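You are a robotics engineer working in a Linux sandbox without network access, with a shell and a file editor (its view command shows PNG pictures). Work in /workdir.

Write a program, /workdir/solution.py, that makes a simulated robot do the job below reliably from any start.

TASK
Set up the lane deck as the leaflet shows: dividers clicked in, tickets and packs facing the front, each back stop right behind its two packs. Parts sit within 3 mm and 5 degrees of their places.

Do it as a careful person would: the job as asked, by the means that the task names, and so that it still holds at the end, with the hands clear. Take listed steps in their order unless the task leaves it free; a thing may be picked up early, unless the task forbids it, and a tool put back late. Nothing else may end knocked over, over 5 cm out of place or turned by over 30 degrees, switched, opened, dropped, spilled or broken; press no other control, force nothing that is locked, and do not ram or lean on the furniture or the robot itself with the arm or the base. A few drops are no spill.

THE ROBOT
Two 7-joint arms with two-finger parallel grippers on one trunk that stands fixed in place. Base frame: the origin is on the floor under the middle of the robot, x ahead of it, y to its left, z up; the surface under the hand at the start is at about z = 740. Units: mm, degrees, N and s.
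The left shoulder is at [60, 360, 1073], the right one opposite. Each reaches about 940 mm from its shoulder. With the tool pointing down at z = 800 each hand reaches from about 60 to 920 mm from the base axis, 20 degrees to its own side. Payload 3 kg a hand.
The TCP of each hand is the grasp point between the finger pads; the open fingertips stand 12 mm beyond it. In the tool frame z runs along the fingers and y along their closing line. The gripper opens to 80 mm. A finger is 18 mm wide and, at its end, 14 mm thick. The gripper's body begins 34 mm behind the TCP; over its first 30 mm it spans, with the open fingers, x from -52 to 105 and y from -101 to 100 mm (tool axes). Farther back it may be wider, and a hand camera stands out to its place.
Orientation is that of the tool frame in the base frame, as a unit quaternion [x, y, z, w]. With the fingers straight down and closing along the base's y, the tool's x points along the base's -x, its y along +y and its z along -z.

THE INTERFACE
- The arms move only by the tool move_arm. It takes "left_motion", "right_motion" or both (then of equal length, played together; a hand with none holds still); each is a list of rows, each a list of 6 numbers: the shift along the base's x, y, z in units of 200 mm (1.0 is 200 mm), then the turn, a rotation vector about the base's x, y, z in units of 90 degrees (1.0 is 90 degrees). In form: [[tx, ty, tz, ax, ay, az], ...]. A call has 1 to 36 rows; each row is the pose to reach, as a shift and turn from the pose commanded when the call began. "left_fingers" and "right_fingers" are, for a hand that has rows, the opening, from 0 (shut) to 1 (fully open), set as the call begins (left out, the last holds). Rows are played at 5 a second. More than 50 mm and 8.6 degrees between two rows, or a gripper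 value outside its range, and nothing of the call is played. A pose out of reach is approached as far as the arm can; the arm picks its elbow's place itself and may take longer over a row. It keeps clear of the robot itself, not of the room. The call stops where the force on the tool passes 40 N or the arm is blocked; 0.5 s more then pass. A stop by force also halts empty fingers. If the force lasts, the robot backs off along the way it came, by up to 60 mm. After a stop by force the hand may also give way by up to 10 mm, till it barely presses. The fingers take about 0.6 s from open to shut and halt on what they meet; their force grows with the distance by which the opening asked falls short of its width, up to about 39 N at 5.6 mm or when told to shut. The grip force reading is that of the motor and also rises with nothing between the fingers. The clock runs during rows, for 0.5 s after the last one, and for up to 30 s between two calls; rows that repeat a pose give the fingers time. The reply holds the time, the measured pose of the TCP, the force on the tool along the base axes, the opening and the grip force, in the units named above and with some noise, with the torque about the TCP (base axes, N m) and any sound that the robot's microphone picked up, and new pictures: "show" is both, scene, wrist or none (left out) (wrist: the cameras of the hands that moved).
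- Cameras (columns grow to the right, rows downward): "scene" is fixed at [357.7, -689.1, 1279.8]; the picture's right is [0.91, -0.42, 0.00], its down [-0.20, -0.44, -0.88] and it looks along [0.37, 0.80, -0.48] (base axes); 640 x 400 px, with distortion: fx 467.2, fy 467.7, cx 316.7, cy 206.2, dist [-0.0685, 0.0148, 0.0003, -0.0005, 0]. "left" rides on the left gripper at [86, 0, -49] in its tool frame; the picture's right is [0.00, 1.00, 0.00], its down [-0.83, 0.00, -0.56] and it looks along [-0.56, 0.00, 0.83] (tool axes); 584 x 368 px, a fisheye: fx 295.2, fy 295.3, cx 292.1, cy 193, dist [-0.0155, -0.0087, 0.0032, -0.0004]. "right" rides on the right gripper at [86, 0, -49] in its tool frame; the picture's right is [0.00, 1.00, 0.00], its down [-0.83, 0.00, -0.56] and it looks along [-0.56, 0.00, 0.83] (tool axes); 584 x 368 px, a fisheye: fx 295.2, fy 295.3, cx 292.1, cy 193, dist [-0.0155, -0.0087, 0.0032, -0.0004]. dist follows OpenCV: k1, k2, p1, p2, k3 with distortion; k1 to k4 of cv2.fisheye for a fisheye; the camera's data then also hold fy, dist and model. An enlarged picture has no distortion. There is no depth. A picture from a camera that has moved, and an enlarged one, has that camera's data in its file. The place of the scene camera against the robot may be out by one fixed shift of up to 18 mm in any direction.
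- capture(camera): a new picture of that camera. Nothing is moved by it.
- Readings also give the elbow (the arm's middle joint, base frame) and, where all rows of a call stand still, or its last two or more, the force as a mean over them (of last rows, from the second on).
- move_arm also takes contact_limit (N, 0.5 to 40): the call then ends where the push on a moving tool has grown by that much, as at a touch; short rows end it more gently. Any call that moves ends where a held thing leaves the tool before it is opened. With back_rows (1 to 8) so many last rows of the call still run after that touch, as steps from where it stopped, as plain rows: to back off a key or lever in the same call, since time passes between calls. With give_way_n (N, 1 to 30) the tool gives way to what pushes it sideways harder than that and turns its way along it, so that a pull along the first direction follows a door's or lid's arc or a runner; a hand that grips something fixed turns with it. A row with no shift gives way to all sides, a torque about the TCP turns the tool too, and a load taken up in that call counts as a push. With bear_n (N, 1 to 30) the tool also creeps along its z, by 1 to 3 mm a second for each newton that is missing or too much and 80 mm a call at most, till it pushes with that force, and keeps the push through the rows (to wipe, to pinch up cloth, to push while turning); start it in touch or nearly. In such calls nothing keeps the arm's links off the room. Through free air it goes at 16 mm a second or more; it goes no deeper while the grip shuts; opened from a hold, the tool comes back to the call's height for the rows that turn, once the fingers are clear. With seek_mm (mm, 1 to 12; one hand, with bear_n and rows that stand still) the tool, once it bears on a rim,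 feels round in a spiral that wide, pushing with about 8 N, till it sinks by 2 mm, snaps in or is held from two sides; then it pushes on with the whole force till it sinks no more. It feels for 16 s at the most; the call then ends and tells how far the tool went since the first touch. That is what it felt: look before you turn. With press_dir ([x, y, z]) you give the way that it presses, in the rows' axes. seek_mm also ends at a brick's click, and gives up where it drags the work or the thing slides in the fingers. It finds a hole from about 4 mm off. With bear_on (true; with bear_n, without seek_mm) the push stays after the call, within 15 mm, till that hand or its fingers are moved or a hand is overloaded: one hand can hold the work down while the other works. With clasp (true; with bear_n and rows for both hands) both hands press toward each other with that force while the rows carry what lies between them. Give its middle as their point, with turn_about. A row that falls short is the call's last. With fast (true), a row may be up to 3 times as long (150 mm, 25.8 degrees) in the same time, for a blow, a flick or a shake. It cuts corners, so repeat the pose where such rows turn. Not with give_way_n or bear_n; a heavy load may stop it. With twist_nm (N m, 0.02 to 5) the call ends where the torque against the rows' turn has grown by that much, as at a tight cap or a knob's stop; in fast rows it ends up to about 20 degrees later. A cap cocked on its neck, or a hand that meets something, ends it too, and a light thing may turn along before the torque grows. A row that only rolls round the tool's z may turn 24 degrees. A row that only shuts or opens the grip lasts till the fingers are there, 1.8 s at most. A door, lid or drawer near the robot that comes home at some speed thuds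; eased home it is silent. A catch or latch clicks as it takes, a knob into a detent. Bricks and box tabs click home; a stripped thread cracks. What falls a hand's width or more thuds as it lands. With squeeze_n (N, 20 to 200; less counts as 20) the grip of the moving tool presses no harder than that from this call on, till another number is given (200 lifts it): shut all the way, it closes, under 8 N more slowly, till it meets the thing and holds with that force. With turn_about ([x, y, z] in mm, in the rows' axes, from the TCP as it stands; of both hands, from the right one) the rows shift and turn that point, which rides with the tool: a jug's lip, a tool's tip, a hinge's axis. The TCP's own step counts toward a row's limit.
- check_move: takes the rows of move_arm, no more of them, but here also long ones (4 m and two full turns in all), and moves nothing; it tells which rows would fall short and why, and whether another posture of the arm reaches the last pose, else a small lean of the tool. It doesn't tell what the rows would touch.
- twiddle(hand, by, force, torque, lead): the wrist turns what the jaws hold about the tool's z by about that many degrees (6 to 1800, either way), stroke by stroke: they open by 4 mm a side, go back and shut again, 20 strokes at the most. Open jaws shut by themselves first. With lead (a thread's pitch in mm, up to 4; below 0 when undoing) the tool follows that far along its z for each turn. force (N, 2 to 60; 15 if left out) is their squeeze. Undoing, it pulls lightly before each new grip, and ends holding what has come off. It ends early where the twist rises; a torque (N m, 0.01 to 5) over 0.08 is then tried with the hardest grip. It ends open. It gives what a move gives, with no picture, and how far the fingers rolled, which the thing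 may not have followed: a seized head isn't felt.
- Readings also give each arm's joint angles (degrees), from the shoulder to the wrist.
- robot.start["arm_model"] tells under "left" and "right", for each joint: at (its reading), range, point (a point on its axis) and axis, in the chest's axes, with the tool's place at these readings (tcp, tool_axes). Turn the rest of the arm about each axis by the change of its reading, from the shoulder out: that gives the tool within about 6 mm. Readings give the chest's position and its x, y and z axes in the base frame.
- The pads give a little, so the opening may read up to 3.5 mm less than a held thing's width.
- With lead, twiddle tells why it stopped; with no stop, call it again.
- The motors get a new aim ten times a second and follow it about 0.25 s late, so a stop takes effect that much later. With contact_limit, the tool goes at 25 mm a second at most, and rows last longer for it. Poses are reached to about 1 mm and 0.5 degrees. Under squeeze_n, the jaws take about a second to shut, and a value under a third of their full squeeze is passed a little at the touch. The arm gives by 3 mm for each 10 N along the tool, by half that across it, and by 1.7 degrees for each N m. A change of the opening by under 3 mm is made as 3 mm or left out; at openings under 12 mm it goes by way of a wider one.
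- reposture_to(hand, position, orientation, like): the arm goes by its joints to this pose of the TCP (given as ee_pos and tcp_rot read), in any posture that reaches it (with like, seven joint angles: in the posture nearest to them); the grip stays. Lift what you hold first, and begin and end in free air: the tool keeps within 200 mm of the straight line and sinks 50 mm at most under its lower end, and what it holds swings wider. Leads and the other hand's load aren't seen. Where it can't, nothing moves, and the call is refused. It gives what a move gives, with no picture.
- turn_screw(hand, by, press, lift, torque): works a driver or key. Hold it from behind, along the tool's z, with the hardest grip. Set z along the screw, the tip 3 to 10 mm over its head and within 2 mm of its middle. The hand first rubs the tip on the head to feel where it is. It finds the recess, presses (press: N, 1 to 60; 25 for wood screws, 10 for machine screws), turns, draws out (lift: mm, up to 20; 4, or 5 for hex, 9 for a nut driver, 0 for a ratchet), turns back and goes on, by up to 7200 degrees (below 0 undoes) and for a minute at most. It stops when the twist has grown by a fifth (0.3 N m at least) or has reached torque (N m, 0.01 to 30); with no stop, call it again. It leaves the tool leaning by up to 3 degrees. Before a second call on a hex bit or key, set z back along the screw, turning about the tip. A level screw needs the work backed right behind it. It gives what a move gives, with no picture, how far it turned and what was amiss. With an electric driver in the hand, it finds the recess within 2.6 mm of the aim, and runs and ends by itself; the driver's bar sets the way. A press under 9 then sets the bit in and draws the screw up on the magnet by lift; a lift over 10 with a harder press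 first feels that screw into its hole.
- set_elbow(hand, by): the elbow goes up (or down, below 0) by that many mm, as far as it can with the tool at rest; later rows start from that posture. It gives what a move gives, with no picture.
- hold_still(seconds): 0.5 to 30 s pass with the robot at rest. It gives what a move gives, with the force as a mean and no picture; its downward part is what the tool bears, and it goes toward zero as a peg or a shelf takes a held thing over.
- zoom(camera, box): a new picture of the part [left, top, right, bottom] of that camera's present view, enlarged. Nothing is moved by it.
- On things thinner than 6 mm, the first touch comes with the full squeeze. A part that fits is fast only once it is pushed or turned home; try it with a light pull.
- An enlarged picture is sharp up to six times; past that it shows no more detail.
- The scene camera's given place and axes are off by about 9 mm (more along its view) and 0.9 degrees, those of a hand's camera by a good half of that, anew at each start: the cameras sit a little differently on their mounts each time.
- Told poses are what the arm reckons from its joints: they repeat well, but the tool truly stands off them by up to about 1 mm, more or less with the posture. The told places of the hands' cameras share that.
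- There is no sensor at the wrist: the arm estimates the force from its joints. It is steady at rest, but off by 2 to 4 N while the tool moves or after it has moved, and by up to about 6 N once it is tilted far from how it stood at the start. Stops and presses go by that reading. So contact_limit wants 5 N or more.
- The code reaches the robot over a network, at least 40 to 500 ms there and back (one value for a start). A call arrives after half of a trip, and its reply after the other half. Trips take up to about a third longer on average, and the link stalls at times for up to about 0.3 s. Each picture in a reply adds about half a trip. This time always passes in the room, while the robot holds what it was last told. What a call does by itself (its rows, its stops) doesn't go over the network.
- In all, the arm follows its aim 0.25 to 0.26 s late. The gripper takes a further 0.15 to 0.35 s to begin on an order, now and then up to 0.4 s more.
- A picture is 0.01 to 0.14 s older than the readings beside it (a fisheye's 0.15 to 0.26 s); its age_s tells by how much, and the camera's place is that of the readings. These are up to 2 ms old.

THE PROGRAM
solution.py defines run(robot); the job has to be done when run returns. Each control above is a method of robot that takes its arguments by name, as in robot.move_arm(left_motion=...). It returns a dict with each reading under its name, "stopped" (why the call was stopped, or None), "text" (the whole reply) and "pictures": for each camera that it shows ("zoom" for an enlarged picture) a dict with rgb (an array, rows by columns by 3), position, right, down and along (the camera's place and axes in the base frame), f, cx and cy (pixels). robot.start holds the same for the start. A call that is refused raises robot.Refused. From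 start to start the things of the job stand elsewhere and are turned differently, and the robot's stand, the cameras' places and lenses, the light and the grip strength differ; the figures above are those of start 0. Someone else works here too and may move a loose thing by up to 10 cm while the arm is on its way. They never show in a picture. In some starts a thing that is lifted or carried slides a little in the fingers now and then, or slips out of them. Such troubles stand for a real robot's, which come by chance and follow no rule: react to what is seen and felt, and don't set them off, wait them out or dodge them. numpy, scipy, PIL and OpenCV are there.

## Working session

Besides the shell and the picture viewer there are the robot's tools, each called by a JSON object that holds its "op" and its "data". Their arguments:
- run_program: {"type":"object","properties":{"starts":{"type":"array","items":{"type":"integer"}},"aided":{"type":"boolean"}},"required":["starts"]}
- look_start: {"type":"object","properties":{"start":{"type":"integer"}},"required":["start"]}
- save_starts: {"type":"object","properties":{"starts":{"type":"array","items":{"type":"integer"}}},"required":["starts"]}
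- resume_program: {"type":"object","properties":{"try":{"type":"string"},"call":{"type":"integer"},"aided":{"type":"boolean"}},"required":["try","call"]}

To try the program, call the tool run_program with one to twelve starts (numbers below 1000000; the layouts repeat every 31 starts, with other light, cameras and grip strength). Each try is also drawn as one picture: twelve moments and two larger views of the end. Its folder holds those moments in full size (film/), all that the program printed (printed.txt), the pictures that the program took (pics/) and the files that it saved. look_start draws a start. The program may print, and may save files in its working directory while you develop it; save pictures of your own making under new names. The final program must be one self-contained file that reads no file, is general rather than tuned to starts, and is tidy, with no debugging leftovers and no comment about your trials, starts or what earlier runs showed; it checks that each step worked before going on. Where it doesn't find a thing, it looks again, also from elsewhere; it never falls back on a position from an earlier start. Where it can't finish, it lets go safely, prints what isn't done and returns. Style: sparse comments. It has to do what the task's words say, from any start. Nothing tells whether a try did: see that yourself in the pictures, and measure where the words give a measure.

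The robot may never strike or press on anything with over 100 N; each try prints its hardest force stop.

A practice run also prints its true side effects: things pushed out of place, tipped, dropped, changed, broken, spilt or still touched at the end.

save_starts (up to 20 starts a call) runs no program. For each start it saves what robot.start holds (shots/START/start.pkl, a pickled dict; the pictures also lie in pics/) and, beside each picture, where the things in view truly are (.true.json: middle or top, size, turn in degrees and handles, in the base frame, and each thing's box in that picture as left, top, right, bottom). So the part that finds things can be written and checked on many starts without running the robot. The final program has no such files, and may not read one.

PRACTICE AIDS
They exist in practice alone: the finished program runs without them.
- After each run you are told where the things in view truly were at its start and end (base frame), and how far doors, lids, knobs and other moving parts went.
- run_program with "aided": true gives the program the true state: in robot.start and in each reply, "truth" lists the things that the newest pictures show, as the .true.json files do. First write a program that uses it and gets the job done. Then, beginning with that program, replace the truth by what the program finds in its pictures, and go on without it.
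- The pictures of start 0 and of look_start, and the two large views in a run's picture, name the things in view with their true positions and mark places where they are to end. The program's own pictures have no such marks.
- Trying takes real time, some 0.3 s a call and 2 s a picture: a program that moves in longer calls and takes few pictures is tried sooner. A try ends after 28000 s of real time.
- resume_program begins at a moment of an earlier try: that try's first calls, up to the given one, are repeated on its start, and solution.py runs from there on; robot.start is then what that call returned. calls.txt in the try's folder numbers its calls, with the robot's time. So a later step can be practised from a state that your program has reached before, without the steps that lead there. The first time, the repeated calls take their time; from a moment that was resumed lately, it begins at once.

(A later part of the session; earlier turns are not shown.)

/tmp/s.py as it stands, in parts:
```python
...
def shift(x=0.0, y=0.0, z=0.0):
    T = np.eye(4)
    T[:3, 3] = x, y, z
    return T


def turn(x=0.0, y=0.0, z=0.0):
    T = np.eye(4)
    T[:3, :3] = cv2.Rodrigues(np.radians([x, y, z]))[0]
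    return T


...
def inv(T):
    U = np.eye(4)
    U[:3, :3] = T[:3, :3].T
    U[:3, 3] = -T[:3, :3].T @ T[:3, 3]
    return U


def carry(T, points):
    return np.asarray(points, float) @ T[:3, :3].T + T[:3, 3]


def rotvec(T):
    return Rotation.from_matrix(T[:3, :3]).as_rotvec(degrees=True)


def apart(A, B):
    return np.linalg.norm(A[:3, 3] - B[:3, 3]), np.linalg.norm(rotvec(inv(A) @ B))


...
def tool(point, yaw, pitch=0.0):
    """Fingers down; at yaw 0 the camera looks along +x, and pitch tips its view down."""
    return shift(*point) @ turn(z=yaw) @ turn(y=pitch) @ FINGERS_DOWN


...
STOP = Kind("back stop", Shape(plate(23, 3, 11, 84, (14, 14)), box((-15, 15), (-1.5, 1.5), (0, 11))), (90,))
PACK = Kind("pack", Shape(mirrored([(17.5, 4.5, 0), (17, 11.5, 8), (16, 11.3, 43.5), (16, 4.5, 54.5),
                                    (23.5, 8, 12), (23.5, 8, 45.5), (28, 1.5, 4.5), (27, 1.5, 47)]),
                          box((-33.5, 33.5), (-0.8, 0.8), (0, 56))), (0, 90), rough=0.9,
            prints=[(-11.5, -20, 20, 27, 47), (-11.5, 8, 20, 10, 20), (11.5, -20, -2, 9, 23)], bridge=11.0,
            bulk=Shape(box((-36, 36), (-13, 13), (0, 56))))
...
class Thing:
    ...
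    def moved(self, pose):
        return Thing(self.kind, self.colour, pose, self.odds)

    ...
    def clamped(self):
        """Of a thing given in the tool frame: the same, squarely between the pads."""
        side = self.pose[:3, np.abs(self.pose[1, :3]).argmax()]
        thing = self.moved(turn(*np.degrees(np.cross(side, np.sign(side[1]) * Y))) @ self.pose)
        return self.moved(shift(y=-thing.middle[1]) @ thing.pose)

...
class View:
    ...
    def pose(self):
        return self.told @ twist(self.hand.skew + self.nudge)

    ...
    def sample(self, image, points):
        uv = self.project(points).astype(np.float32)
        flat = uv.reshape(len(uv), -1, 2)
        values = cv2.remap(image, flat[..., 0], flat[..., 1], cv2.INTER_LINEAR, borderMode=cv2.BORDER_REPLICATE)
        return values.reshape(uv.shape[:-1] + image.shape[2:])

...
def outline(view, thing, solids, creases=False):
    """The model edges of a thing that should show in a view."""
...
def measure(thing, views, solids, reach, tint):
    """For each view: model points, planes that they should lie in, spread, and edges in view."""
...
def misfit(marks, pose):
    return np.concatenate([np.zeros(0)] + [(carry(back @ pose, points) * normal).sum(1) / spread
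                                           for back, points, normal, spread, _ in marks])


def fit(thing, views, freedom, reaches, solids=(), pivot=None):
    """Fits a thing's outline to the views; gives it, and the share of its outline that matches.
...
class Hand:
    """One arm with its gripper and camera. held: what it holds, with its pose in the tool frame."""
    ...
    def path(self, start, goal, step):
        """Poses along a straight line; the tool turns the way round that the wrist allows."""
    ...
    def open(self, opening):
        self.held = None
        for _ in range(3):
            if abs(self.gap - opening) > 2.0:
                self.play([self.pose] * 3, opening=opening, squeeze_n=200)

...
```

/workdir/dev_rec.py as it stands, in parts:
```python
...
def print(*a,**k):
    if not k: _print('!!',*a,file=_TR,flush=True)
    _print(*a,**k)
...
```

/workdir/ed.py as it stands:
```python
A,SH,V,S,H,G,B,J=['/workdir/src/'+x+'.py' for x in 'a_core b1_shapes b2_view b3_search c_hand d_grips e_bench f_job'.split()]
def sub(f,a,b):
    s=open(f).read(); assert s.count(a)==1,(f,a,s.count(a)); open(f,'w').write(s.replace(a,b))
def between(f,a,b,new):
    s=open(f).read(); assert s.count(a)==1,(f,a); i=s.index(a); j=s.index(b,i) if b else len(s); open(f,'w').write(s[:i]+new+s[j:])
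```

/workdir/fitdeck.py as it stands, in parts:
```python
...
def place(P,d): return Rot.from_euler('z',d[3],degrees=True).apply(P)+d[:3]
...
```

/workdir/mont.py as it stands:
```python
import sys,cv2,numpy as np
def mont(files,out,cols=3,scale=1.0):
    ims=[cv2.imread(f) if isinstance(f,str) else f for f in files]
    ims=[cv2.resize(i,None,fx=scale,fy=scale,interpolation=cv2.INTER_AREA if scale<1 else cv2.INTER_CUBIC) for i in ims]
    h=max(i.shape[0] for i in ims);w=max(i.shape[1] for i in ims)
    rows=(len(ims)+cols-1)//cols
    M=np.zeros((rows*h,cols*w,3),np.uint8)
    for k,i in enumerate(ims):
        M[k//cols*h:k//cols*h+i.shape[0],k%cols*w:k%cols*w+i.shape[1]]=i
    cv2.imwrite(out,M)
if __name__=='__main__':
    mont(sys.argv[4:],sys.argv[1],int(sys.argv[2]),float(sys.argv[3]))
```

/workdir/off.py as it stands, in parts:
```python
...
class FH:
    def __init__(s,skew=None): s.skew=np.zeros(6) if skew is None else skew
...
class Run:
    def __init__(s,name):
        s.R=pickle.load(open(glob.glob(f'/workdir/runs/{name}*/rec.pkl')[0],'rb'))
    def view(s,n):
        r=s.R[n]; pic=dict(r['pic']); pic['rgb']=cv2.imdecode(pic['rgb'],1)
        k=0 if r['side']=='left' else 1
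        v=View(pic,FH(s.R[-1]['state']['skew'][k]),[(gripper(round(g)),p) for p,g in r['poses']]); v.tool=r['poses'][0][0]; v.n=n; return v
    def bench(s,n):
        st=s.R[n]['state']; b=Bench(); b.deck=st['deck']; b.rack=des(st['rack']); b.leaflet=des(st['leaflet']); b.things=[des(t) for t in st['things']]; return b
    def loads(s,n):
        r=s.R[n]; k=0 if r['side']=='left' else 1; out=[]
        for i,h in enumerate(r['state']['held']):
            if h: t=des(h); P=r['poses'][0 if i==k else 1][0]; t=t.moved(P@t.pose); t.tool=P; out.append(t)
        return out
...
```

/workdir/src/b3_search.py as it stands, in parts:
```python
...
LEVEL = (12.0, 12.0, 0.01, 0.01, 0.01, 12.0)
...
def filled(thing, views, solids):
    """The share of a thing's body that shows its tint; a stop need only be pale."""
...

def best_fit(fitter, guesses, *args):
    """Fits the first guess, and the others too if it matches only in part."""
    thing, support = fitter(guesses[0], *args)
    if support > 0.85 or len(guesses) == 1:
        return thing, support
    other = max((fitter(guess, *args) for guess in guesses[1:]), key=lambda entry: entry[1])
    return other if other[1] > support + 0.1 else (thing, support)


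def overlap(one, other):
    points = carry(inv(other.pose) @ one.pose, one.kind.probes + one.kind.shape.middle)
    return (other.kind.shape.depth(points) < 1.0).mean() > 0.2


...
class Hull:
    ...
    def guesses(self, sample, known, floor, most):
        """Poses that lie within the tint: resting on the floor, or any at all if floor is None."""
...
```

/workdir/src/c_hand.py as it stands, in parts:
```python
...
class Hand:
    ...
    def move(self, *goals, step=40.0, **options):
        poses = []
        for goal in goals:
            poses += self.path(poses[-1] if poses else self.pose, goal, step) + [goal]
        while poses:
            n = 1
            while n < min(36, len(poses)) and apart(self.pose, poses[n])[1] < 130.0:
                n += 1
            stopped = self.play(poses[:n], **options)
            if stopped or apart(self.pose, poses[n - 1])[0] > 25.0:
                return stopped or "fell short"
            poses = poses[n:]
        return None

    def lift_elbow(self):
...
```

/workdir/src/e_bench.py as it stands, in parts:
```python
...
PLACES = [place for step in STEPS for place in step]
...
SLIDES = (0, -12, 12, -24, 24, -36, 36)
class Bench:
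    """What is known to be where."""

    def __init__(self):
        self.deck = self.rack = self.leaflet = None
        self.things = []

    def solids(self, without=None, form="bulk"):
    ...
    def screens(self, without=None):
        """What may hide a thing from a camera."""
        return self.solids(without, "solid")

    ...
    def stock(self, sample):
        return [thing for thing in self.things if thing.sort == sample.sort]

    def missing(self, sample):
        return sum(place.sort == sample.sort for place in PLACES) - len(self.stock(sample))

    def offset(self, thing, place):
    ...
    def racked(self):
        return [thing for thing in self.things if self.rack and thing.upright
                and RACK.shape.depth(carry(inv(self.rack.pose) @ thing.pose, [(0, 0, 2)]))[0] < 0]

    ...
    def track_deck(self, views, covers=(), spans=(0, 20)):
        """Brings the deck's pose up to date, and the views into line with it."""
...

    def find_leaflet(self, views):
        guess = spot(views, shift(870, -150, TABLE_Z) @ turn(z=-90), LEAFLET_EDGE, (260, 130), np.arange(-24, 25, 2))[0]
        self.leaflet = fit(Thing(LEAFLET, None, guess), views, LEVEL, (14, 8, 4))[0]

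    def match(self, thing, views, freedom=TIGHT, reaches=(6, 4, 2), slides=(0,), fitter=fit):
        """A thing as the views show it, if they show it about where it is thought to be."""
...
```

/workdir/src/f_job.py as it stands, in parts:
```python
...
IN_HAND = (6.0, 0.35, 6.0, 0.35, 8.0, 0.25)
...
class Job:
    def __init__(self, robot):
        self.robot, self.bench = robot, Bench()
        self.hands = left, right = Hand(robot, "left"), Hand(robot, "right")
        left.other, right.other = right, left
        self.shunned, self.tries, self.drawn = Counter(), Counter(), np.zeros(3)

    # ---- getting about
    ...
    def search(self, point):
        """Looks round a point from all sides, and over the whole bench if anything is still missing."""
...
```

View /workdir/v/a.png

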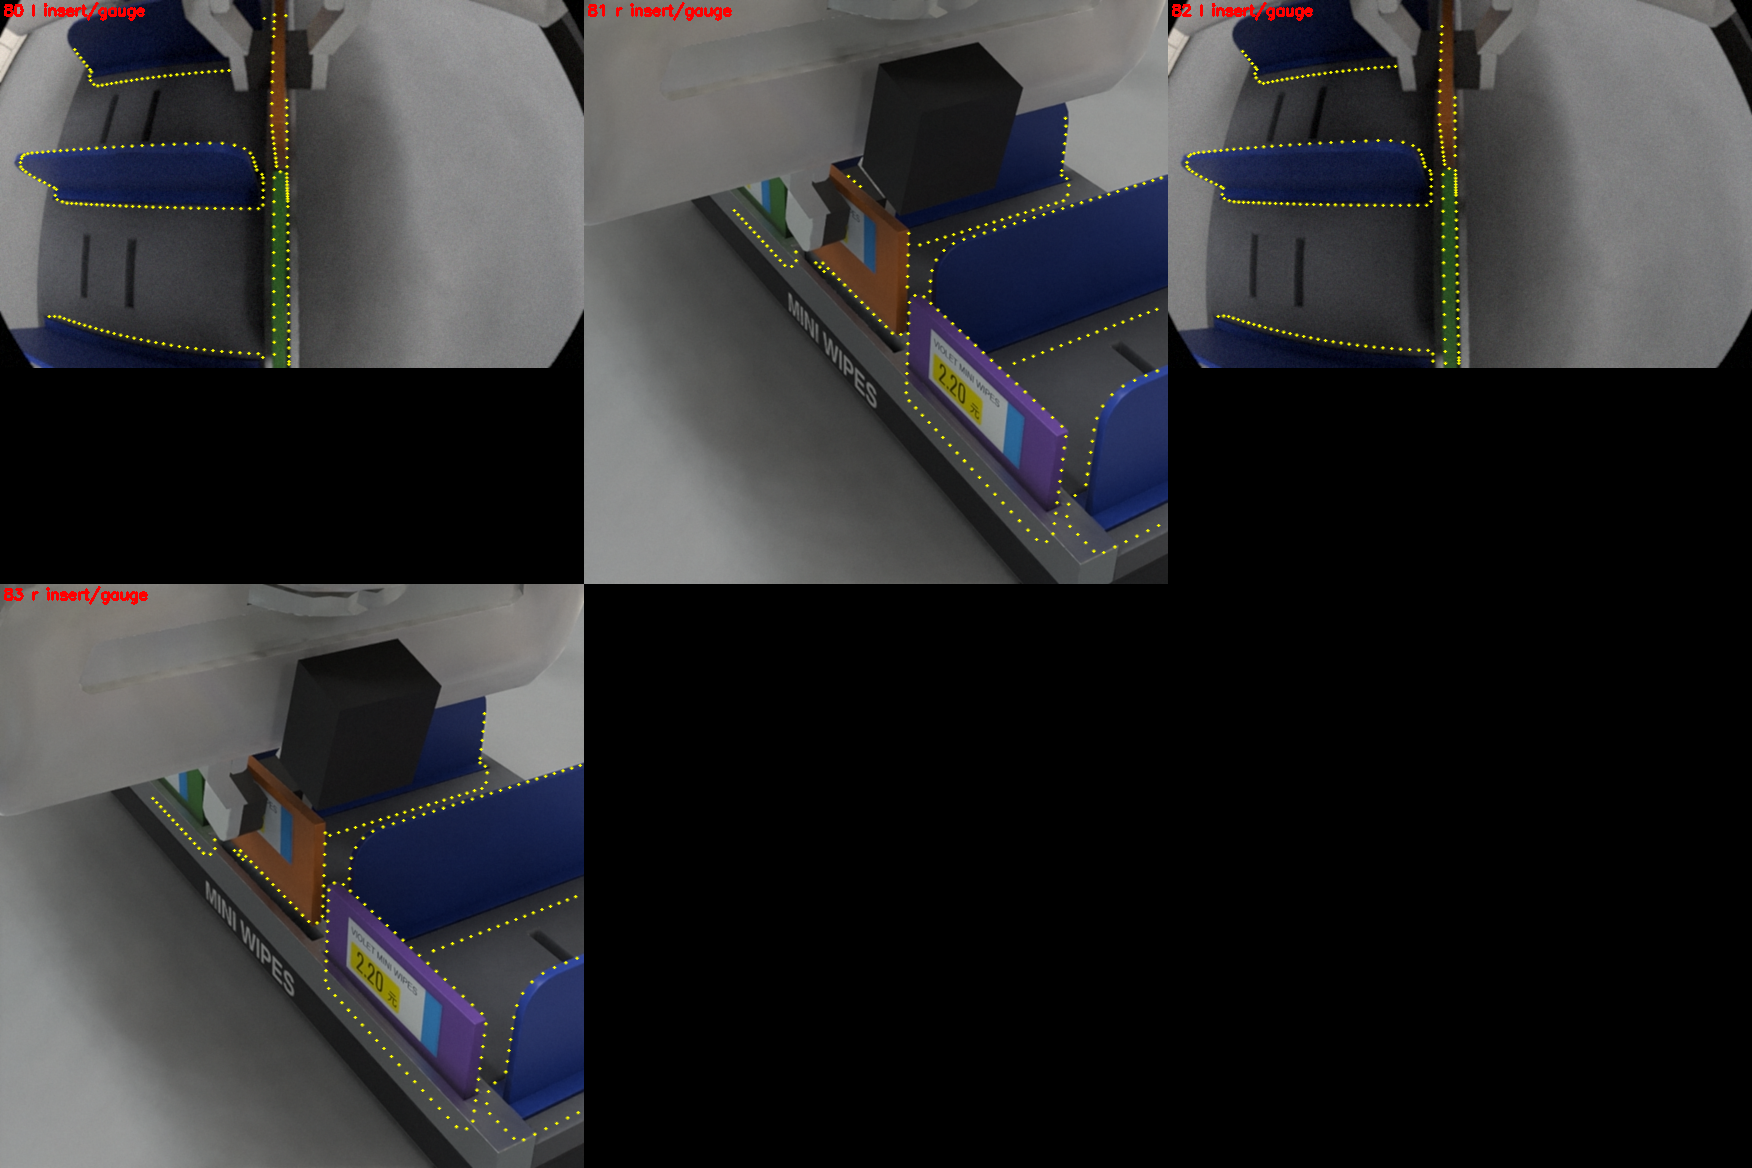

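```bash
cd /workdir && python3 - <<'EOF'
import glob,re,numpy as np
for d in sorted(glob.glob('runs/02[6-9]*')+glob.glob('runs/030*')):
    f=glob.glob(d+'/trace.txt') or [d+'/printed.txt']
    last=''
    for l in open(f[0]):
        if re.match(r'\s*(insert|hand_over)',l): last=l.strip()[:42]
        m=re.search(r'inspect views(\[.*?\]) \[(.*?)\] (\S+)(.*)',l)
        if m:
            v=np.array(m[2].split(),float)
            if np.abs(v[:3]).max()>4.5 or np.abs(v[3:]).max()>5 or float(m[3])<0.55: print(d[5:],last,m[1],v[[0,2,4]], 'flip' if np.abs(v[[3,5]]).max()>90 else '',m[3],m[4][:40])
EOF
```

```text
026_start32 insert right <green price fence [-68.  80. [83, 84] [  1.3  38.9 179.7]  0.93  ERR [ 0.1 -1.  -0.8] y-0.6 tilt180
026_start32 hand_over right grip(w4 at[20.3  0.  31.3] [85, 86] [ 2.3 -5.1 -0.5]  0.84  ERR [-0.4 -3.6 -0.6] y-3.1 tilt83
026_start36 insert left <orange price fence [-68.   0. [58, 59] [ 1.1 -1.4 -3.5]  0.54  ERR [ 1.  -0.8 -2.6] y-0.3 tilt0
027_start33 insert right <violet price fence [-68. -80 [110, 111] [ -0.   39.2 179.6]  0.91  ERR [-0.3 -0.2 -0.9] y0.3 tilt180
028_start64 hand_over left grip(w3 at[-26.   0.  41.]  [34, 35] [ 0.3  1.  -0.1]  0.49  
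028_start64 insert left <orange price fence [-68.   0. [72, 73] [ 35.1  35.6 -89.8]  0.86  
028_start64 hand_over left grip(w4 at[-27.3   0.   17. [74, 75] [-16.8   0.6  24.6]  0.91  
028_start64 hand_over right grip(w4 at[15.7  0.  31.3] [76, 77] [-35.8  15.2  48.2]  0.7  
028_start64 hand_over left grip(w4 at[28.2  0.  24.5]  [80, 81] [1.2 7.  7.5]  0.69  
028_start64 hand_over right grip(w4 at[-18.   0.  31.] [82, 83] [-4.7  3.   9.2]  0.79  
028_start65 insert left <back stop [ 0. 80. 32.] h-90  [144, 145] [-1.2 -5.9  0.7]  0.71  
029_start42 hand_over left grip(w3 at[ 0.   0.  81.5]  [224, 225] [-0.3 -0.   0.9] flip 0.86  ERR [-0.4 -0.4 -0.3] y0.2 tilt45
029_start44 insert left <green price fence [-68.  80.  [90, 91] [-10.5   0.6   0.8]  0.91  ERR [-1.3 -1.4  0.2] y-0.2 tilt0
029_start44 insert right <green pack [-46.  80.  28.]  [173, 174] [ -1.3 -13.9   0.6]  0.82  ERR [-0.2 -1.2 -0.4] y-0.4 tilt0
029_start48 hand_over right grip(w4 at[27.  0. 20.] in [94, 95] [ 1.6  0.8 -1. ]  0.51  ERR [ 0.  -1.2  0.5] y-0.9 tilt30
029_start48 hand_over left grip(w4 at[-15.7   0.   31. [96, 97] [-2.2 14.   4.5]  0.72  ERR [  0.1 -11.9   9.6] y0.4 tilt36
029_start48 insert right <orange price fence [-68.   0 [98, 99] [  7.3 -14.1  -4.2]  0.68  ERR [ 0.5 -0.7  0.1] y0.1 tilt4
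029_start48 hand_over right grip(w26 at[-13.7   0.   4 [174, 175] [-3.8 -0.2  0. ]  0.54  ERR [ 3.5  1.7 -0.4] y-2.0 tilt45
029_start48 insert left <green pack [-18.  80.  28.] h [176, 177] [ 8.  -1.  -1.5]  0.62  ERR [ 0.7 -2.4 -0.8] y-2.6 tilt0
029_start48 hand_over left grip(w3 at[ 0.   0.  81.5]  [245, 246] [0.7 0.7 0.5] flip 0.74  ERR [ 0.6 -1.8 -0.7] y0.0 tilt45
029_start50 insert left <divider [   0.  -120.    15.5 [18, 19] [  0.1 -12.2  -0.2]  0.87  ERR [ 0.5 -1.6  0.6] y-0.0 tilt0
029_start50 insert right <divider [  0.  120.   15.5]  [55, 56] [7.9 2.2 1.8]  0.9  ERR [-0.1 -0.6 -0. ] y-0.4 tilt2
029_start50 insert left <orange price fence [-68.   0. [73, 74] [ 0.6 -0.7 -0.8]  0.5  ERR [-0.3 -1.8  0.1] y0.0 tilt1
029_start50 hand_over right grip(w26 at[ 4.5  0.  48.2 [144, 145] [ 0.1 -0.7 -0. ]  0.52  ERR [-0.  -1.   0.3] y0.2 tilt60
029_start50 hand_over right grip(w26 at[ 0.  0. 47.] i [163, 164] [ 5.8 -0.9 -6.9]  0.37  ERR [ 0.2 -3.7  1. ] y-2.0 tilt45
029_start50 insert left <green pack [-18.  80.  28.] h [165, 166] [-4.1  1.3  6.4]  0.57  ERR [ 0.3 -2.4 -0.5] y0.0 tilt7
029_start50 insert left <back stop [  0. -80.  32.] h- [173, 174] [ 1.  -6.7 -0.1]  0.88  ERR [ 0.1  0.1 -0.6] y-0.5 tilt0
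029_start50 insert left <back stop [ 0.  0. 32.] h-90  [201, 202] [11.2  1.6 -8.1]  0.71  ERR [-0.2 -2.1 -0.1] y0.4 tilt10
029_start50 insert left <back stop [ 0.  0. 32.] h-90  [203, 204] [ 17.   -3.1 -11.6]  0.75  ERR [ 0.6 -0.6 -0.3] y-0.1 tilt13
029_start50 insert left <back stop [ 0.  0. 32.] h-90  [205, 206] [10.6  0.4 -7.5]  0.72  ERR [-0.1 -1.8  0.4] y0.3 tilt9
029_start50 insert left <back stop [ 0.  0. 32.] h-90  [207, 208] [ 9.9 -1.2 -6.7]  0.71  ERR [-0.  -1.5 -0. ] y0.0 tilt8
029_start50 insert left <back stop [ 0.  0. 32.] h-90  [209, 210] [ 9.1  0.6 -5.9]  0.7  ERR [-0.2 -1.8 -0.4] y-0.1 tilt8
030_start116 insert right <orange pack [-46.   0.  28.] [91, 92] [-0.1 -5.1  1.2]  0.82  
030_start130 insert right <violet pack [-18. -80.  28.] [96, 97] [-2.8 -7.5  1. ]  0.75  
030_start131 insert right <violet pack [-46. -80.  28.] [77, 78] [ -1.4 -13.3   1.6]  0.84  
030_start131 insert right <violet pack [-18. -80.  28.] [123, 124] [ 4.8  0.3 -3.4]  0.83  
030_start136 insert left <orange price fence [-68.   0. [82, 83] [ 37.1  36.5 -88.5]  0.92  
030_start136 hand_over left grip(w4 at[-27.3   0.   17. [84, 85] [-13.   31.1   3.4]  0.73  
030_start136 hand_over right grip(w4 at[15.7  0.  31.3] [86, 87] [-28.6  -7.8  62.9]  0.78  
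030_start136 hand_over right grip(w4 at[15.7  0.  31.3] [88, 89] [-7.3  4.9 19.6]  0.92  
030_start138 insert right <green pack [-18.  80.  28.]  [145, 146] [-0.4 -5.7  0.7]  0.78  
030_start140 hand_over left grip(w3 at[-26.   0.  41.]  [33, 34] [-0.3  0.8  0. ]  0.48  
030_start140 hand_over left grip(w3 at[ 5.5  0.  42.5]  [51, 52] [ 0.1 -0.3  2. ] flip 0.61  
030_start140 hand_over left grip(w3 at[26.  0. 41.] in[ [53, 54] [-1.1  0.5 -0.6]  0.41  
030_start140 insert right <violet pack [-46. -80.  28.] [97, 98] [ 0.3 -6.4 -0.2]  0.82  
```

```bash
cd /workdir && for s in 131 133 134 138; do echo == $s; grep -v "^    <\|elbow" runs/030_start$s/trace.txt | grep -B5 -A1 "^!! .*\(does not go\|did not get\|met some\)" | cut -c1-170; done | head -120
```

```text
== 131
      confirm orange price fence views[68, 67] True [ 0.6 -0.1 -0.  -0.7  0.  -0.7] 0.82 
insert left <orange price fence [-68.   0.  10.] h-90 u1.00> t=507
  ~ right   short 202.0 F [-1.3, -0.6, -1.0] gap 79.9 row 1 (row 1: the arm would meet the other arm; short by 9.0 mm and 2.0 degrees)
  unwind t=517
    ~ right   short 19.3 F [-1.3, -0.6, -1.0] gap 79.9 row 1 (row 1: the arm would meet the other arm; short by 19.0 mm and 0.0 degrees)
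!! the right hand did not get there
insert left <orange price fence [-68.   0.  10.] h-90 u1.00> t=522
--
      confirm violet pack views[102, 101] True [1.4 0.1 0.  0.  0.  0.1] 0.87 
insert right <violet pack [-18. -80.  28.] h-90 u1.00> t=818
      deck [ 0.3  0.3 -0.1] 0.87 [0.4, 0.5]
      inspect views[103, 104] [-2.6  0.1 -0.9 -0.   2.9 -0. ] 0.77 
  ~ right stopped in row 13 (right hand): the force on the tool changed by as mu  short 39.3 F [0.6, -0.3, -1.0] gap 25.7
!! the violet pack does not go into its place
search [606.1  30.7 795.6] t=841
--
      rack <rack [794.6 411.6 748. ] h-91 u1.00> missing ['violet pack'] seated 11
insert right <violet pack [-18. -80.  28.] h-90 u1.00> t=897
      deck [ 0.6  2.3 -0. ] 0.89 [0.4, 0.5]
      inspect views[113, 114] [ 0.4 -0.   0.4 -0.  -1.5 -0.1] 0.78 
  ~ right stopped in row 12 (right hand): the force on the tool changed by as mu  short 39.8 F [-0.3, -0.6, -0.6] gap 25.7
!! the violet pack does not go into its place
search [606.1  30.8 795.6] t=926
== 133
      confirm violet pack views[75, 74] True [ 0.8  0.2  0.  -0.  -0.   0.2] 0.9 
insert right <violet pack [-46. -80.  28.] h-90 u1.00> t=557
      deck [ 0. -0. -0.] 0.89 [0.3, 0.5]
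      inspect views[76, 77] [-2.3  0.3 -0.6  0.   2.3 -0.1] 0.82 
  ~ right stopped in row 13 (right hand): the force on the tool changed by as mu  short 40.2 F [0.5, 0.3, -0.3] gap 25.5
!! the violet pack does not go into its place
search [578.7 -69.7 795.1] t=582
--
      rack <rack [773.  273.8 748. ] h-79 u1.00> missing ['violet pack'] seated 7
insert right <violet pack [-46. -80.  28.] h-90 u1.00> t=637
      deck [ 0.8  1.3 -0.2] 0.94 [0.3, 0.5]
      inspect views[86, 87] [ 0.7 -0.2  0.5 -0.1 -1.3 -0. ] 0.84 
  ~ right stopped in row 13 (right hand): the force on the tool changed by as mu  short 41.2 F [0.4, 0.4, -1.9] gap 25.5
!! the violet pack does not go into its place
search [578.6 -69.8 795.1] t=664
--
      confirm violet pack views[115, 114] True [ 1.1  0.3  0.   0.  -0.   0.5] 0.89 
insert right <violet pack [-18. -80.  28.] h-90 u1.00> t=908
      deck [-0.2 -0.1  0.1] 0.94 [0.4, 0.6]
      inspect views[116, 117] [-2.3  0.1 -1.6 -0.1  2.  -0.1] 0.77 
  ~ right stopped in row 13 (right hand): the force on the tool changed by as mu  short 39.5 F [1.0, 0.6, -2.0] gap 25.5
!! the violet pack does not go into its place
search [606.8 -70.1 795.1] t=928
--
      rack <rack [773.  273.8 748. ] h-79 u1.00> missing ['violet pack'] seated 10
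insert right <violet pack [-18. -80.  28.] h-90 u1.00> t=985
      deck [ 0.6  1.1 -0. ] 0.9 [0.5, 0.7]
      inspect views[126, 127] [ 0.4  0.1 -0.1  0.  -1.4 -0. ] 0.78 
  ~ right stopped in row 13 (right hand): the force on the tool changed by as mu  short 39.0 F [0.6, 0.6, -0.3] gap 25.5
!! the violet pack does not go into its place
search [606.6 -70.  795.1] t=1009
--
      rack <rack [773.  273.8 748. ] h-79 u1.00> missing ['violet pack'] seated 10
insert right <violet pack [-18. -80.  28.] h-90 u1.00> t=1063
      deck [ 0.5  1.2 -0.1] 0.9 [0.4, 0.6]
      inspect views[136, 137] [ 1.6 -0.1  0.6 -0.  -1.7 -0. ] 0.76 
  ~ right stopped in row 14 (right hand): the force on the tool changed by as mu  short 39.0 F [-0.6, 0.0, -0.2] gap 25.5
!! the violet pack does not go into its place
search [606.6 -70.  795.1] t=1086
== 134
      confirm green pack views[87, 86] True [ 1.2  0.   0.  -0.   0.   0.6] 0.89 
insert right <green pack [-46.  80.  28.] h-90 u1.00> t=655
      deck [ 0.2 -0.  -0.1] 0.94 [0.3, 0.5]
      inspect views[88, 89] [-3.3 -0.1 -2.  -0.   3.  -0.1] 0.82 
  ~ right stopped in row 13 (right hand): the force on the tool changed by as mu  short 38.7 F [0.0, 0.1, -1.4] gap 25.5
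!! the green pack does not go into its place
search [626.4  40.9 795.2] t=682
== 138
      confirm violet pack views[105, 104] True [ 1.3 -0.2 -0.   0.  -0.   0.3] 0.83 
insert right <violet pack [-18. -80.  28.] h-90 u1.00> t=784
      deck [0.  0.2 0.1] 0.89 [0.4, 0.6]
      inspect views[106, 107] [-2.4  0.1 -0.7 -0.2  2.2 -0.1] 0.74 
  ~ right stopped in row 19 (right hand): the force on the tool changed by as mu  short 8.5 F [0.2, -0.7, -0.6] gap 25.4
!! the violet pack does not go into its place
search [606.  -70.2 795.1] t=804
  ~ left stopped in row 8 (right hand): the held thing left the tool; the comma thud short 119.8 F [-0.2, -2.1, -1.9] gap 79.8
!! the left hand met something on its way
search [542.1  -5.7 966.8] t=812
```

```bash
cd /workdir && cat > t40.py <<'EOF'
from off import *
import re
def cases(pattern,kind=None,ctx='insert'):
    for d in sorted(glob.glob('/workdir/runs/'+pattern)):
        name=os.path.basename(d)
        if not os.path.exists(d+'/rec.pkl'): continue
        f=(glob.glob(d+'/trace.txt') or [d+'/printed.txt'])[0]
        r=Run(name+'')
        for l in open(f):
            m=re.search(r'inspect views\[(\d+), (\d+)\] \[(.*?)\] (\S+)',l)
            if m:
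                a,b=int(m[1]),int(m[2]); L=r.loads(a)
                if len(L)!=1 or (kind and L[0].kind is not kind) or ctx not in r.R[a]['tag']: continue
                yield name,r,a,b,L[0],np.array(m[3].split(),float),float(m[4])
def prep(r,a,b,load):
    B=r.bench(a); V=[r.view(a),r.view(b)]
    if 'insert' in r.R[a]['tag']:
        try: B.track_deck(V,[load.solid])
        except Trouble: pass
    T=[t for n in (a,b) for t in r.R[n]['truth'] or [] if load.kind.name.split()[-1] in t['name']]
    x=min(T,key=lambda t:np.linalg.norm(t['centre']-load.middle)) if T else None
    return B,V,x
if __name__=='__main__':
    for name,r,a,b,load,d,s in cases('029*',PACK):
        B,V,x=prep(r,a,b,load)
        held=load.moved(inv(load.tool)@load.pose).clamped(); g=held.moved(load.tool@held.pose)
        out=[]
        for rot in (8,1.0,0.3):
            t,sup=fit(g,V,(6,.35,6,.35,rot,.25),(9,6,3,1.5),B.screens(),load.tool)
            out.append(f"ey{(t.middle-x['centre'])[1]:5.1f} roll{np.degrees(t.pose[1,2]):5.1f} s{sup:.2f}")
        print(name[9:],a,load.colour[:3],f"prior ey{(load.middle-x['centre'])[1]:5.1f} roll{np.degrees(load.pose[1,2]):5.1f} |",' | '.join(out),'tilt',x['tilt'])
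EOF
python3 t40.py
```

```text
42 111 vio prior ey  1.4 roll -0.1 | ey  1.9 roll -1.6 s0.85 | ey  1.9 roll -0.6 s0.75 | ey  1.9 roll -0.2 s0.76 tilt 0
42 117 ora prior ey  0.2 roll  0.0 | ey  0.4 roll -1.1 s0.85 | ey  0.5 roll -0.5 s0.82 | ey  0.5 roll -0.1 s0.81 tilt 0
42 123 gre prior ey -0.1 roll -0.2 | ey  0.8 roll -2.6 s0.81 | ey  1.0 roll -1.1 s0.79 | ey  1.1 roll -0.4 s0.79 tilt 0
42 129 ora prior ey  0.5 roll  0.2 | ey  0.8 roll -0.6 s0.80 | ey  0.8 roll -0.2 s0.77 | ey  0.8 roll  0.1 s0.76 tilt 1
42 159 gre prior ey  0.1 roll -0.5 | ey  0.7 roll -0.4 s0.77 | ey  0.7 roll -0.5 s0.79 | ey  0.7 roll -0.5 s0.82 tilt 1
42 171 vio prior ey  0.1 roll  0.1 | ey -0.4 roll  0.5 s0.82 | ey -0.4 roll  0.3 s0.82 | ey -0.4 roll  0.2 s0.81 tilt 0
44 161 ora prior ey -1.3 roll -0.2 | ey -1.6 roll -0.1 s0.67 | ey -1.6 roll -0.2 s0.67 | ey -1.6 roll -0.2 s0.66 tilt 0
44 167 vio prior ey  0.2 roll  0.2 | ey -0.3 roll -1.5 s0.79 | ey -0.3 roll -0.4 s0.78 | ey -0.3 roll  0.2 s0.79 tilt 1
44 173 gre prior ey -2.2 roll -0.2 | ey -1.2 roll -0.8 s0.84 | ey -1.2 roll -0.6 s0.84 | ey -1.2 roll -0.3 s0.86 tilt 0
44 179 gre prior ey -0.1 roll  0.1 | ey -0.8 roll  0.1 s0.81 | ey -0.8 roll  0.1 s0.81 | ey -0.8 roll  0.1 s0.81 tilt 0
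48 108 ora prior ey  0.3 roll -0.2 | ey -0.2 roll -1.0 s0.86 | ey -0.1 roll -0.6 s0.86 | ey -0.1 roll -0.2 s0.84 tilt 1
48 151 vio prior ey  1.8 roll  0.2 | ey  0.4 roll -0.4 s0.78 | ey  0.4 roll -0.2 s0.77 | ey  0.4 roll  0.1 s0.76 tilt 1
48 166 gre prior ey -0.8 roll  0.1 | ey  0.2 roll -1.5 s0.87 | ey  0.2 roll -0.5 s0.85 | ey  0.3 roll -0.0 s0.85 tilt 0
48 176 gre prior ey  4.9 roll  0.2 | ey -2.1 roll  1.8 s0.68 | ey -2.2 roll  1.1 s0.66 | ey -2.0 roll  0.3 s0.65 tilt 0
48 178 gre prior ey -3.2 roll -0.1 | ey -1.0 roll -2.3 s0.73 | ey -1.5 roll -1.0 s0.70 | ey -1.5 roll -0.2 s0.76 tilt 4
48 186 ora prior ey  0.3 roll -0.2 | ey -0.2 roll -1.3 s0.83 | ey -0.2 roll -0.7 s0.81 | ey -0.1 roll -0.2 s0.77 tilt 0
48 194 vio prior ey  0.7 roll -0.0 | ey  0.4 roll -1.8 s0.69 | ey  0.5 roll -0.3 s0.71 | ey  0.5 roll -0.1 s0.67 tilt 1
50 96 ora prior ey -0.4 roll -0.1 | ey -1.5 roll -1.4 s0.73 | ey -1.3 roll -0.6 s0.72 | ey -1.4 roll -0.1 s0.69 tilt 0
50 110 gre prior ey -2.5 roll  0.2 | ey -2.5 roll  0.9 s0.77 | ey -2.5 roll  0.6 s0.75 | ey -2.5 roll  0.3 s0.75 tilt 0
50 123 vio prior ey -0.3 roll -0.2 | ey  0.3 roll -1.1 s0.72 | ey  0.2 roll -0.7 s0.70 | ey  0.1 roll -0.2 s0.68 tilt 0
50 129 ora prior ey -0.1 roll -0.2 | ey -1.6 roll -0.8 s0.71 | ey -1.6 roll -0.5 s0.70 | ey -1.6 roll -0.2 s0.69 tilt 1
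50 146 vio prior ey  0.3 roll -0.1 | ey -0.4 roll  4.8 s0.69 | ey -1.7 roll  0.8 s0.62 | ey -1.9 roll  0.0 s0.62 tilt 0
50 165 gre prior ey -3.4 roll  0.0 | ey -2.4 roll -6.4 s0.59 | ey -2.0 roll -1.2 s0.54 | ey -1.6 roll -0.1 s0.55 tilt 7
```

```bash
cd /workdir && cat > t41.py <<'EOF'
from t40 import *
def count(t,V,S):
    tint=None if t.kind is STOP else t.tint
    m=measure(t,V,S,1.5,tint); return np.exp(-0.5*(misfit(m,t.pose)/3)**2).sum(), sum(x[4] for x in m)
want={'028_start64':(72,74,76,80),'030_start136':(82,84,86,88),'029_start48':(96,98,176),'029_start44':(90,173),'029_start50':(18,163,203),'030_start140':(53,)}
for pat,ns in want.items():
  for name,r,a,b,load,d,s in cases(pat,None,''):
    if a not in ns: continue
    B,V,x=prep(r,a,b,load); S=B.screens()
    held=load.moved(inv(load.tool)@load.pose).clamped()
    slips=[shift(x) for x in SLIDES[:5]]+[turn(y=g) for g in (-15,15,-30,30,-45,45,-60,60)]+[shift(z=10)]
    res=[]
    for sl in slips:
        t,sup=fit(held.moved(load.tool@sl@held.pose),V,IN_HAND,(9,6,3,1.5),S,load.tool)
        D=inv(load.tool)@t.pose@inv(held.pose); v=np.round([D[0,3],D[2,3],rotvec(D)[1]])
        if not any(np.abs(v-w[0]).max()<2 for w in res): res.append((v,sup,*count(t,V,S),filled(t,V,S)))
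    res=res[:1]+sorted(res[1:],key=lambda e:-e[1])[:2]
    print(name[4:],a,load,' | '.join(f"{v} s{s:.2f} {m:.0f}/{n} f{f:.2f}" for v,s,m,n,f in res))
EOF
python3 t41.py
```

```text
start64 72 orange price fence [1. 1. 0.] s0.93 69/76 f1.00 | [ -5.  -4. -90.] s0.90 25/29 f0.92 | [-2.  1.  1.] s0.75 58/75 f0.99
start64 74 orange price fence [15. 21. -4.] s0.81 69/89 f1.00 | [-1.  1. 25.] s0.93 32/35 f1.00 | [-4.  3. 38.] s0.90 23/25 f1.00
start64 76 orange price fence [22. -8.  8.] s0.57 56/101 f0.84 | [ 27. -15. -46.] s0.84 48/57 f1.00 | [ 19. -14. -34.] s0.81 45/59 f1.00
start64 80 orange price fence [  6. -10.  -9.] s0.81 66/77 f0.98 | [  9. -12. -14.] s0.92 64/71 f1.00 | [  9. -11. -11.] s0.86 62/71 f1.00
start136 82 orange price fence [-0. -1.  1.] s0.81 42/54 f1.00 | [ -7.  -7. -88.] s0.92 22/25 f1.00 | [-11.  -4.   1.] s0.64 28/43 f0.94
start136 84 orange price fence [28. 18.  3.] s0.73 59/94 f0.98 | [10.  3. 78.] s0.77 60/74 f1.00 | [27. 13. 14.] s0.70 41/63 f1.00
start136 86 orange price fence [4. 3. 2.] s0.44 41/87 f0.78 | [  7.   0. -63.] s0.78 40/50 f1.00 | [-12. -20.   5.] s0.71 40/69 f0.89
start136 88 orange price fence [4. 3. 5.] s0.81 43/54 f0.98 | [  9.   7. -20.] s0.92 81/88 f1.00 | [ 11.   8. -16.] s0.89 76/85 f0.98
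start48 96 orange price fence [-12.   1.  -6.] s0.71 43/63 f0.93 | [-12.   8.  -9.] s0.78 45/66 f0.92 | [-10.   2.  -8.] s0.75 47/63 f0.94
start48 98 orange price fence [ 1. 16.  4.] s0.79 50/65 f1.00 | [ 0. 16.  6.] s0.75 41/64 f1.00 | [-5. 15.  4.] s0.59 34/61 f0.85
start48 176 green pack [6. 3. 2.] s0.68 59/98 f0.89 | [1. 3. 6.] s0.63 60/94 f0.93 | [-9. 17. 62.] s0.55 41/79 f0.88
start44 90 green price fence [10. -1.  1.] s0.91 63/69 f1.00 | [  6.  -5. -89.] s0.70 25/37 f0.61 | [-16.  -5.  90.] s0.65 24/37 f0.71
start44 173 green pack [-1. 14. -1.] s0.84 81/96 f0.94 | [ 8.  2. -9.] s0.51 27/55 f0.83 | [  4.  12. -26.] s0.44 23/53 f0.86
start50 18 divider [ 0. 12. -0.] s0.87 104/119 f0.98 | [-16.  12.   0.] s0.66 66/101 f0.92 | [14. 12. -0.] s0.64 69/106 f0.79
start50 163 green pack [-6.  0. 12.] s0.39 41/101 f0.89 | [ 10.   4. -56.] s0.50 20/49 f0.78 | [ 13.   4. -43.] s0.48 32/69 f0.91
start50 203 back stop [2. 4. 8.] s0.64 71/111 f1.00 | [ 1.  5. 11.] s0.74 86/112 f1.00 | [-6.  5. 19.] s0.60 70/113 f1.00
start140 53 divider [ 1. -2. -0.] s0.41 50/121 f0.65 | [  3. -10. -26.] s0.39 26/71 f0.74 | [-25.   5.  -0.] s0.38 34/91 f0.46
```

```bash
cd /workdir && rm -rf /tmp/src_030 && cp -r src /tmp/src_030 && cat > e1.py <<'EOF'
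from ed import *
between(S,"def best_fit(","def overlap(",'''def best_fit(fitter, guesses, views, freedom, reaches, solids, pivot=None):
    """Fits the first guess, and the others too if it matches only in part; one that hides itself can't win."""
    def rated(guess):
        thing, support = fitter(guess, views, freedom, reaches, solids, pivot)
        return thing, support, (support - 0.33) * sum(len(outline(view, thing, solids)) for view in views)

    first = rated(guesses[0])
    if first[1] > 0.85 or len(guesses) == 1:
        return first[:2]
    other = max(map(rated, guesses[1:]), key=lambda entry: entry[2])
    return (other if other[1] > first[1] + 0.1 and other[2] > first[2] else first)[:2]


''')
sub(H,'''            poses = poses[n:]
        return None
''','''            poses = poses[n:] and self.path(self.pose, poses[n], step) + poses[n + 1:]
        return None
''')
sub(B,'''    def __init__(self):
        self.deck = self.rack = self.leaflet = None
        self.things = []
''','''    def __init__(self, hands=()):
        self.deck = self.rack = self.leaflet = None
        self.things, self.hands = [], hands
''')
sub(B,'''        return sum(place.sort == sample.sort for place in PLACES) - len(self.stock(sample))
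''','''        known = self.things + [hand.held for hand in self.hands if hand.held]
        return sum(place.sort == sample.sort for place in PLACES) - sum(thing.sort == sample.sort for thing in known)
''')
sub(J,'''        self.robot, self.bench = robot, Bench()
        self.hands = left, right = Hand(robot, "left"), Hand(robot, "right")
        left.other, right.other = right, left
''','''        self.hands = left, right = Hand(robot, "left"), Hand(robot, "right")
        left.other, right.other = right, left
        self.robot, self.bench = robot, Bench(self.hands)
''')
sub(B,'''    def find_leaflet(self, views):''','''    def move_rack(self, pose):
        for thing in self.racked():
            thing.pose = pose @ inv(self.rack.pose) @ thing.pose
        self.rack.pose = pose

    def find_leaflet(self, views):''')
EOF
python3 e1.py && cat > t42.py <<'EOF'
from off import *
import re
for d in sorted(glob.glob('/workdir/runs/030*'))[:12]:
    name=os.path.basename(d); r=Run(name); out=[]
    for n,x in enumerate(r.R):
        if x['tag'].endswith('grasp'):
            b=r.bench(n); v=r.view(n)
            t=min(b.things,key=lambda t:np.linalg.norm(t.middle-carry(v.tool,(0,0,80))))
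            if t in b.racked():
                s=best_fit(fit,[b.rack],[v],LEVEL,(12,8,5,3,2),b.screens(b.rack))
                out.append(f"{t.kind.name[0]}{s[1]:.2f}/{apart(s[0].pose,b.rack.pose)[0]:.1f}")
    print(name[9:],*out)
EOF
python3 t42.py
```

```text
116 p0.98/1.0 p0.99/0.3 p0.95/0.7 p0.93/0.7 p0.95/0.7 b0.98/1.9 b0.98/0.2 b0.96/1.9 b0.97/0.6
124 p0.98/0.9 p0.98/0.6 p0.99/0.8 b0.97/1.4 b0.96/0.3 b0.99/0.4
125 p0.98/0.8 p0.91/1.8 p0.94/1.4 b0.92/2.2 b0.94/0.8 b0.99/0.8
128 b0.99/1.5 p0.99/1.1 p0.93/1.4 p0.86/2.3 b0.99/3.1 b0.96/0.7 b0.99/1.6 b0.99/0.5
130 p0.92/0.7 p0.96/1.4 p0.87/1.9 p0.83/1.9 b0.98/2.3 b0.99/0.2 b0.98/0.3 b0.97/3.5
131 b0.99/1.3 p0.93/2.6 p0.84/3.0 p0.91/4.9 b0.99/6.1 b0.99/1.4 b0.99/0.9 b0.96/2.8 b1.00/1.7
133 p0.89/0.9 p0.96/1.8 p0.89/3.0 p0.89/2.6 b0.96/3.7 b0.97/0.3 b0.97/0.5 b0.98/0.4
134 p0.93/0.8 p0.94/1.2 p0.93/0.6 p0.95/1.4 b0.98/1.7 b0.98/1.4 b0.97/0.5 b0.97/1.7
136 b0.99/2.3 p0.90/2.4 p0.72/4.2 p0.83/7.1 p0.59/1.2 p0.85/0.6 b0.99/2.5 b0.94/0.9 b0.97/0.4 b0.99/0.3
138 b0.97/1.5 p0.86/1.7 p0.73/2.6 p0.85/4.8 p0.83/0.8 p0.85/0.9 b0.92/3.4 b0.96/0.3 b0.97/0.3 b0.98/2.1
139 p0.97/0.2 p0.97/0.9 p0.98/2.6 b0.88/4.1 b0.89/0.9 b0.99/0.8
140 p0.96/0.8 p0.97/1.8 p0.94/3.1 p0.96/3.4 b0.93/4.3 b0.90/0.9 b0.99/0.5 b0.99/1.1
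```

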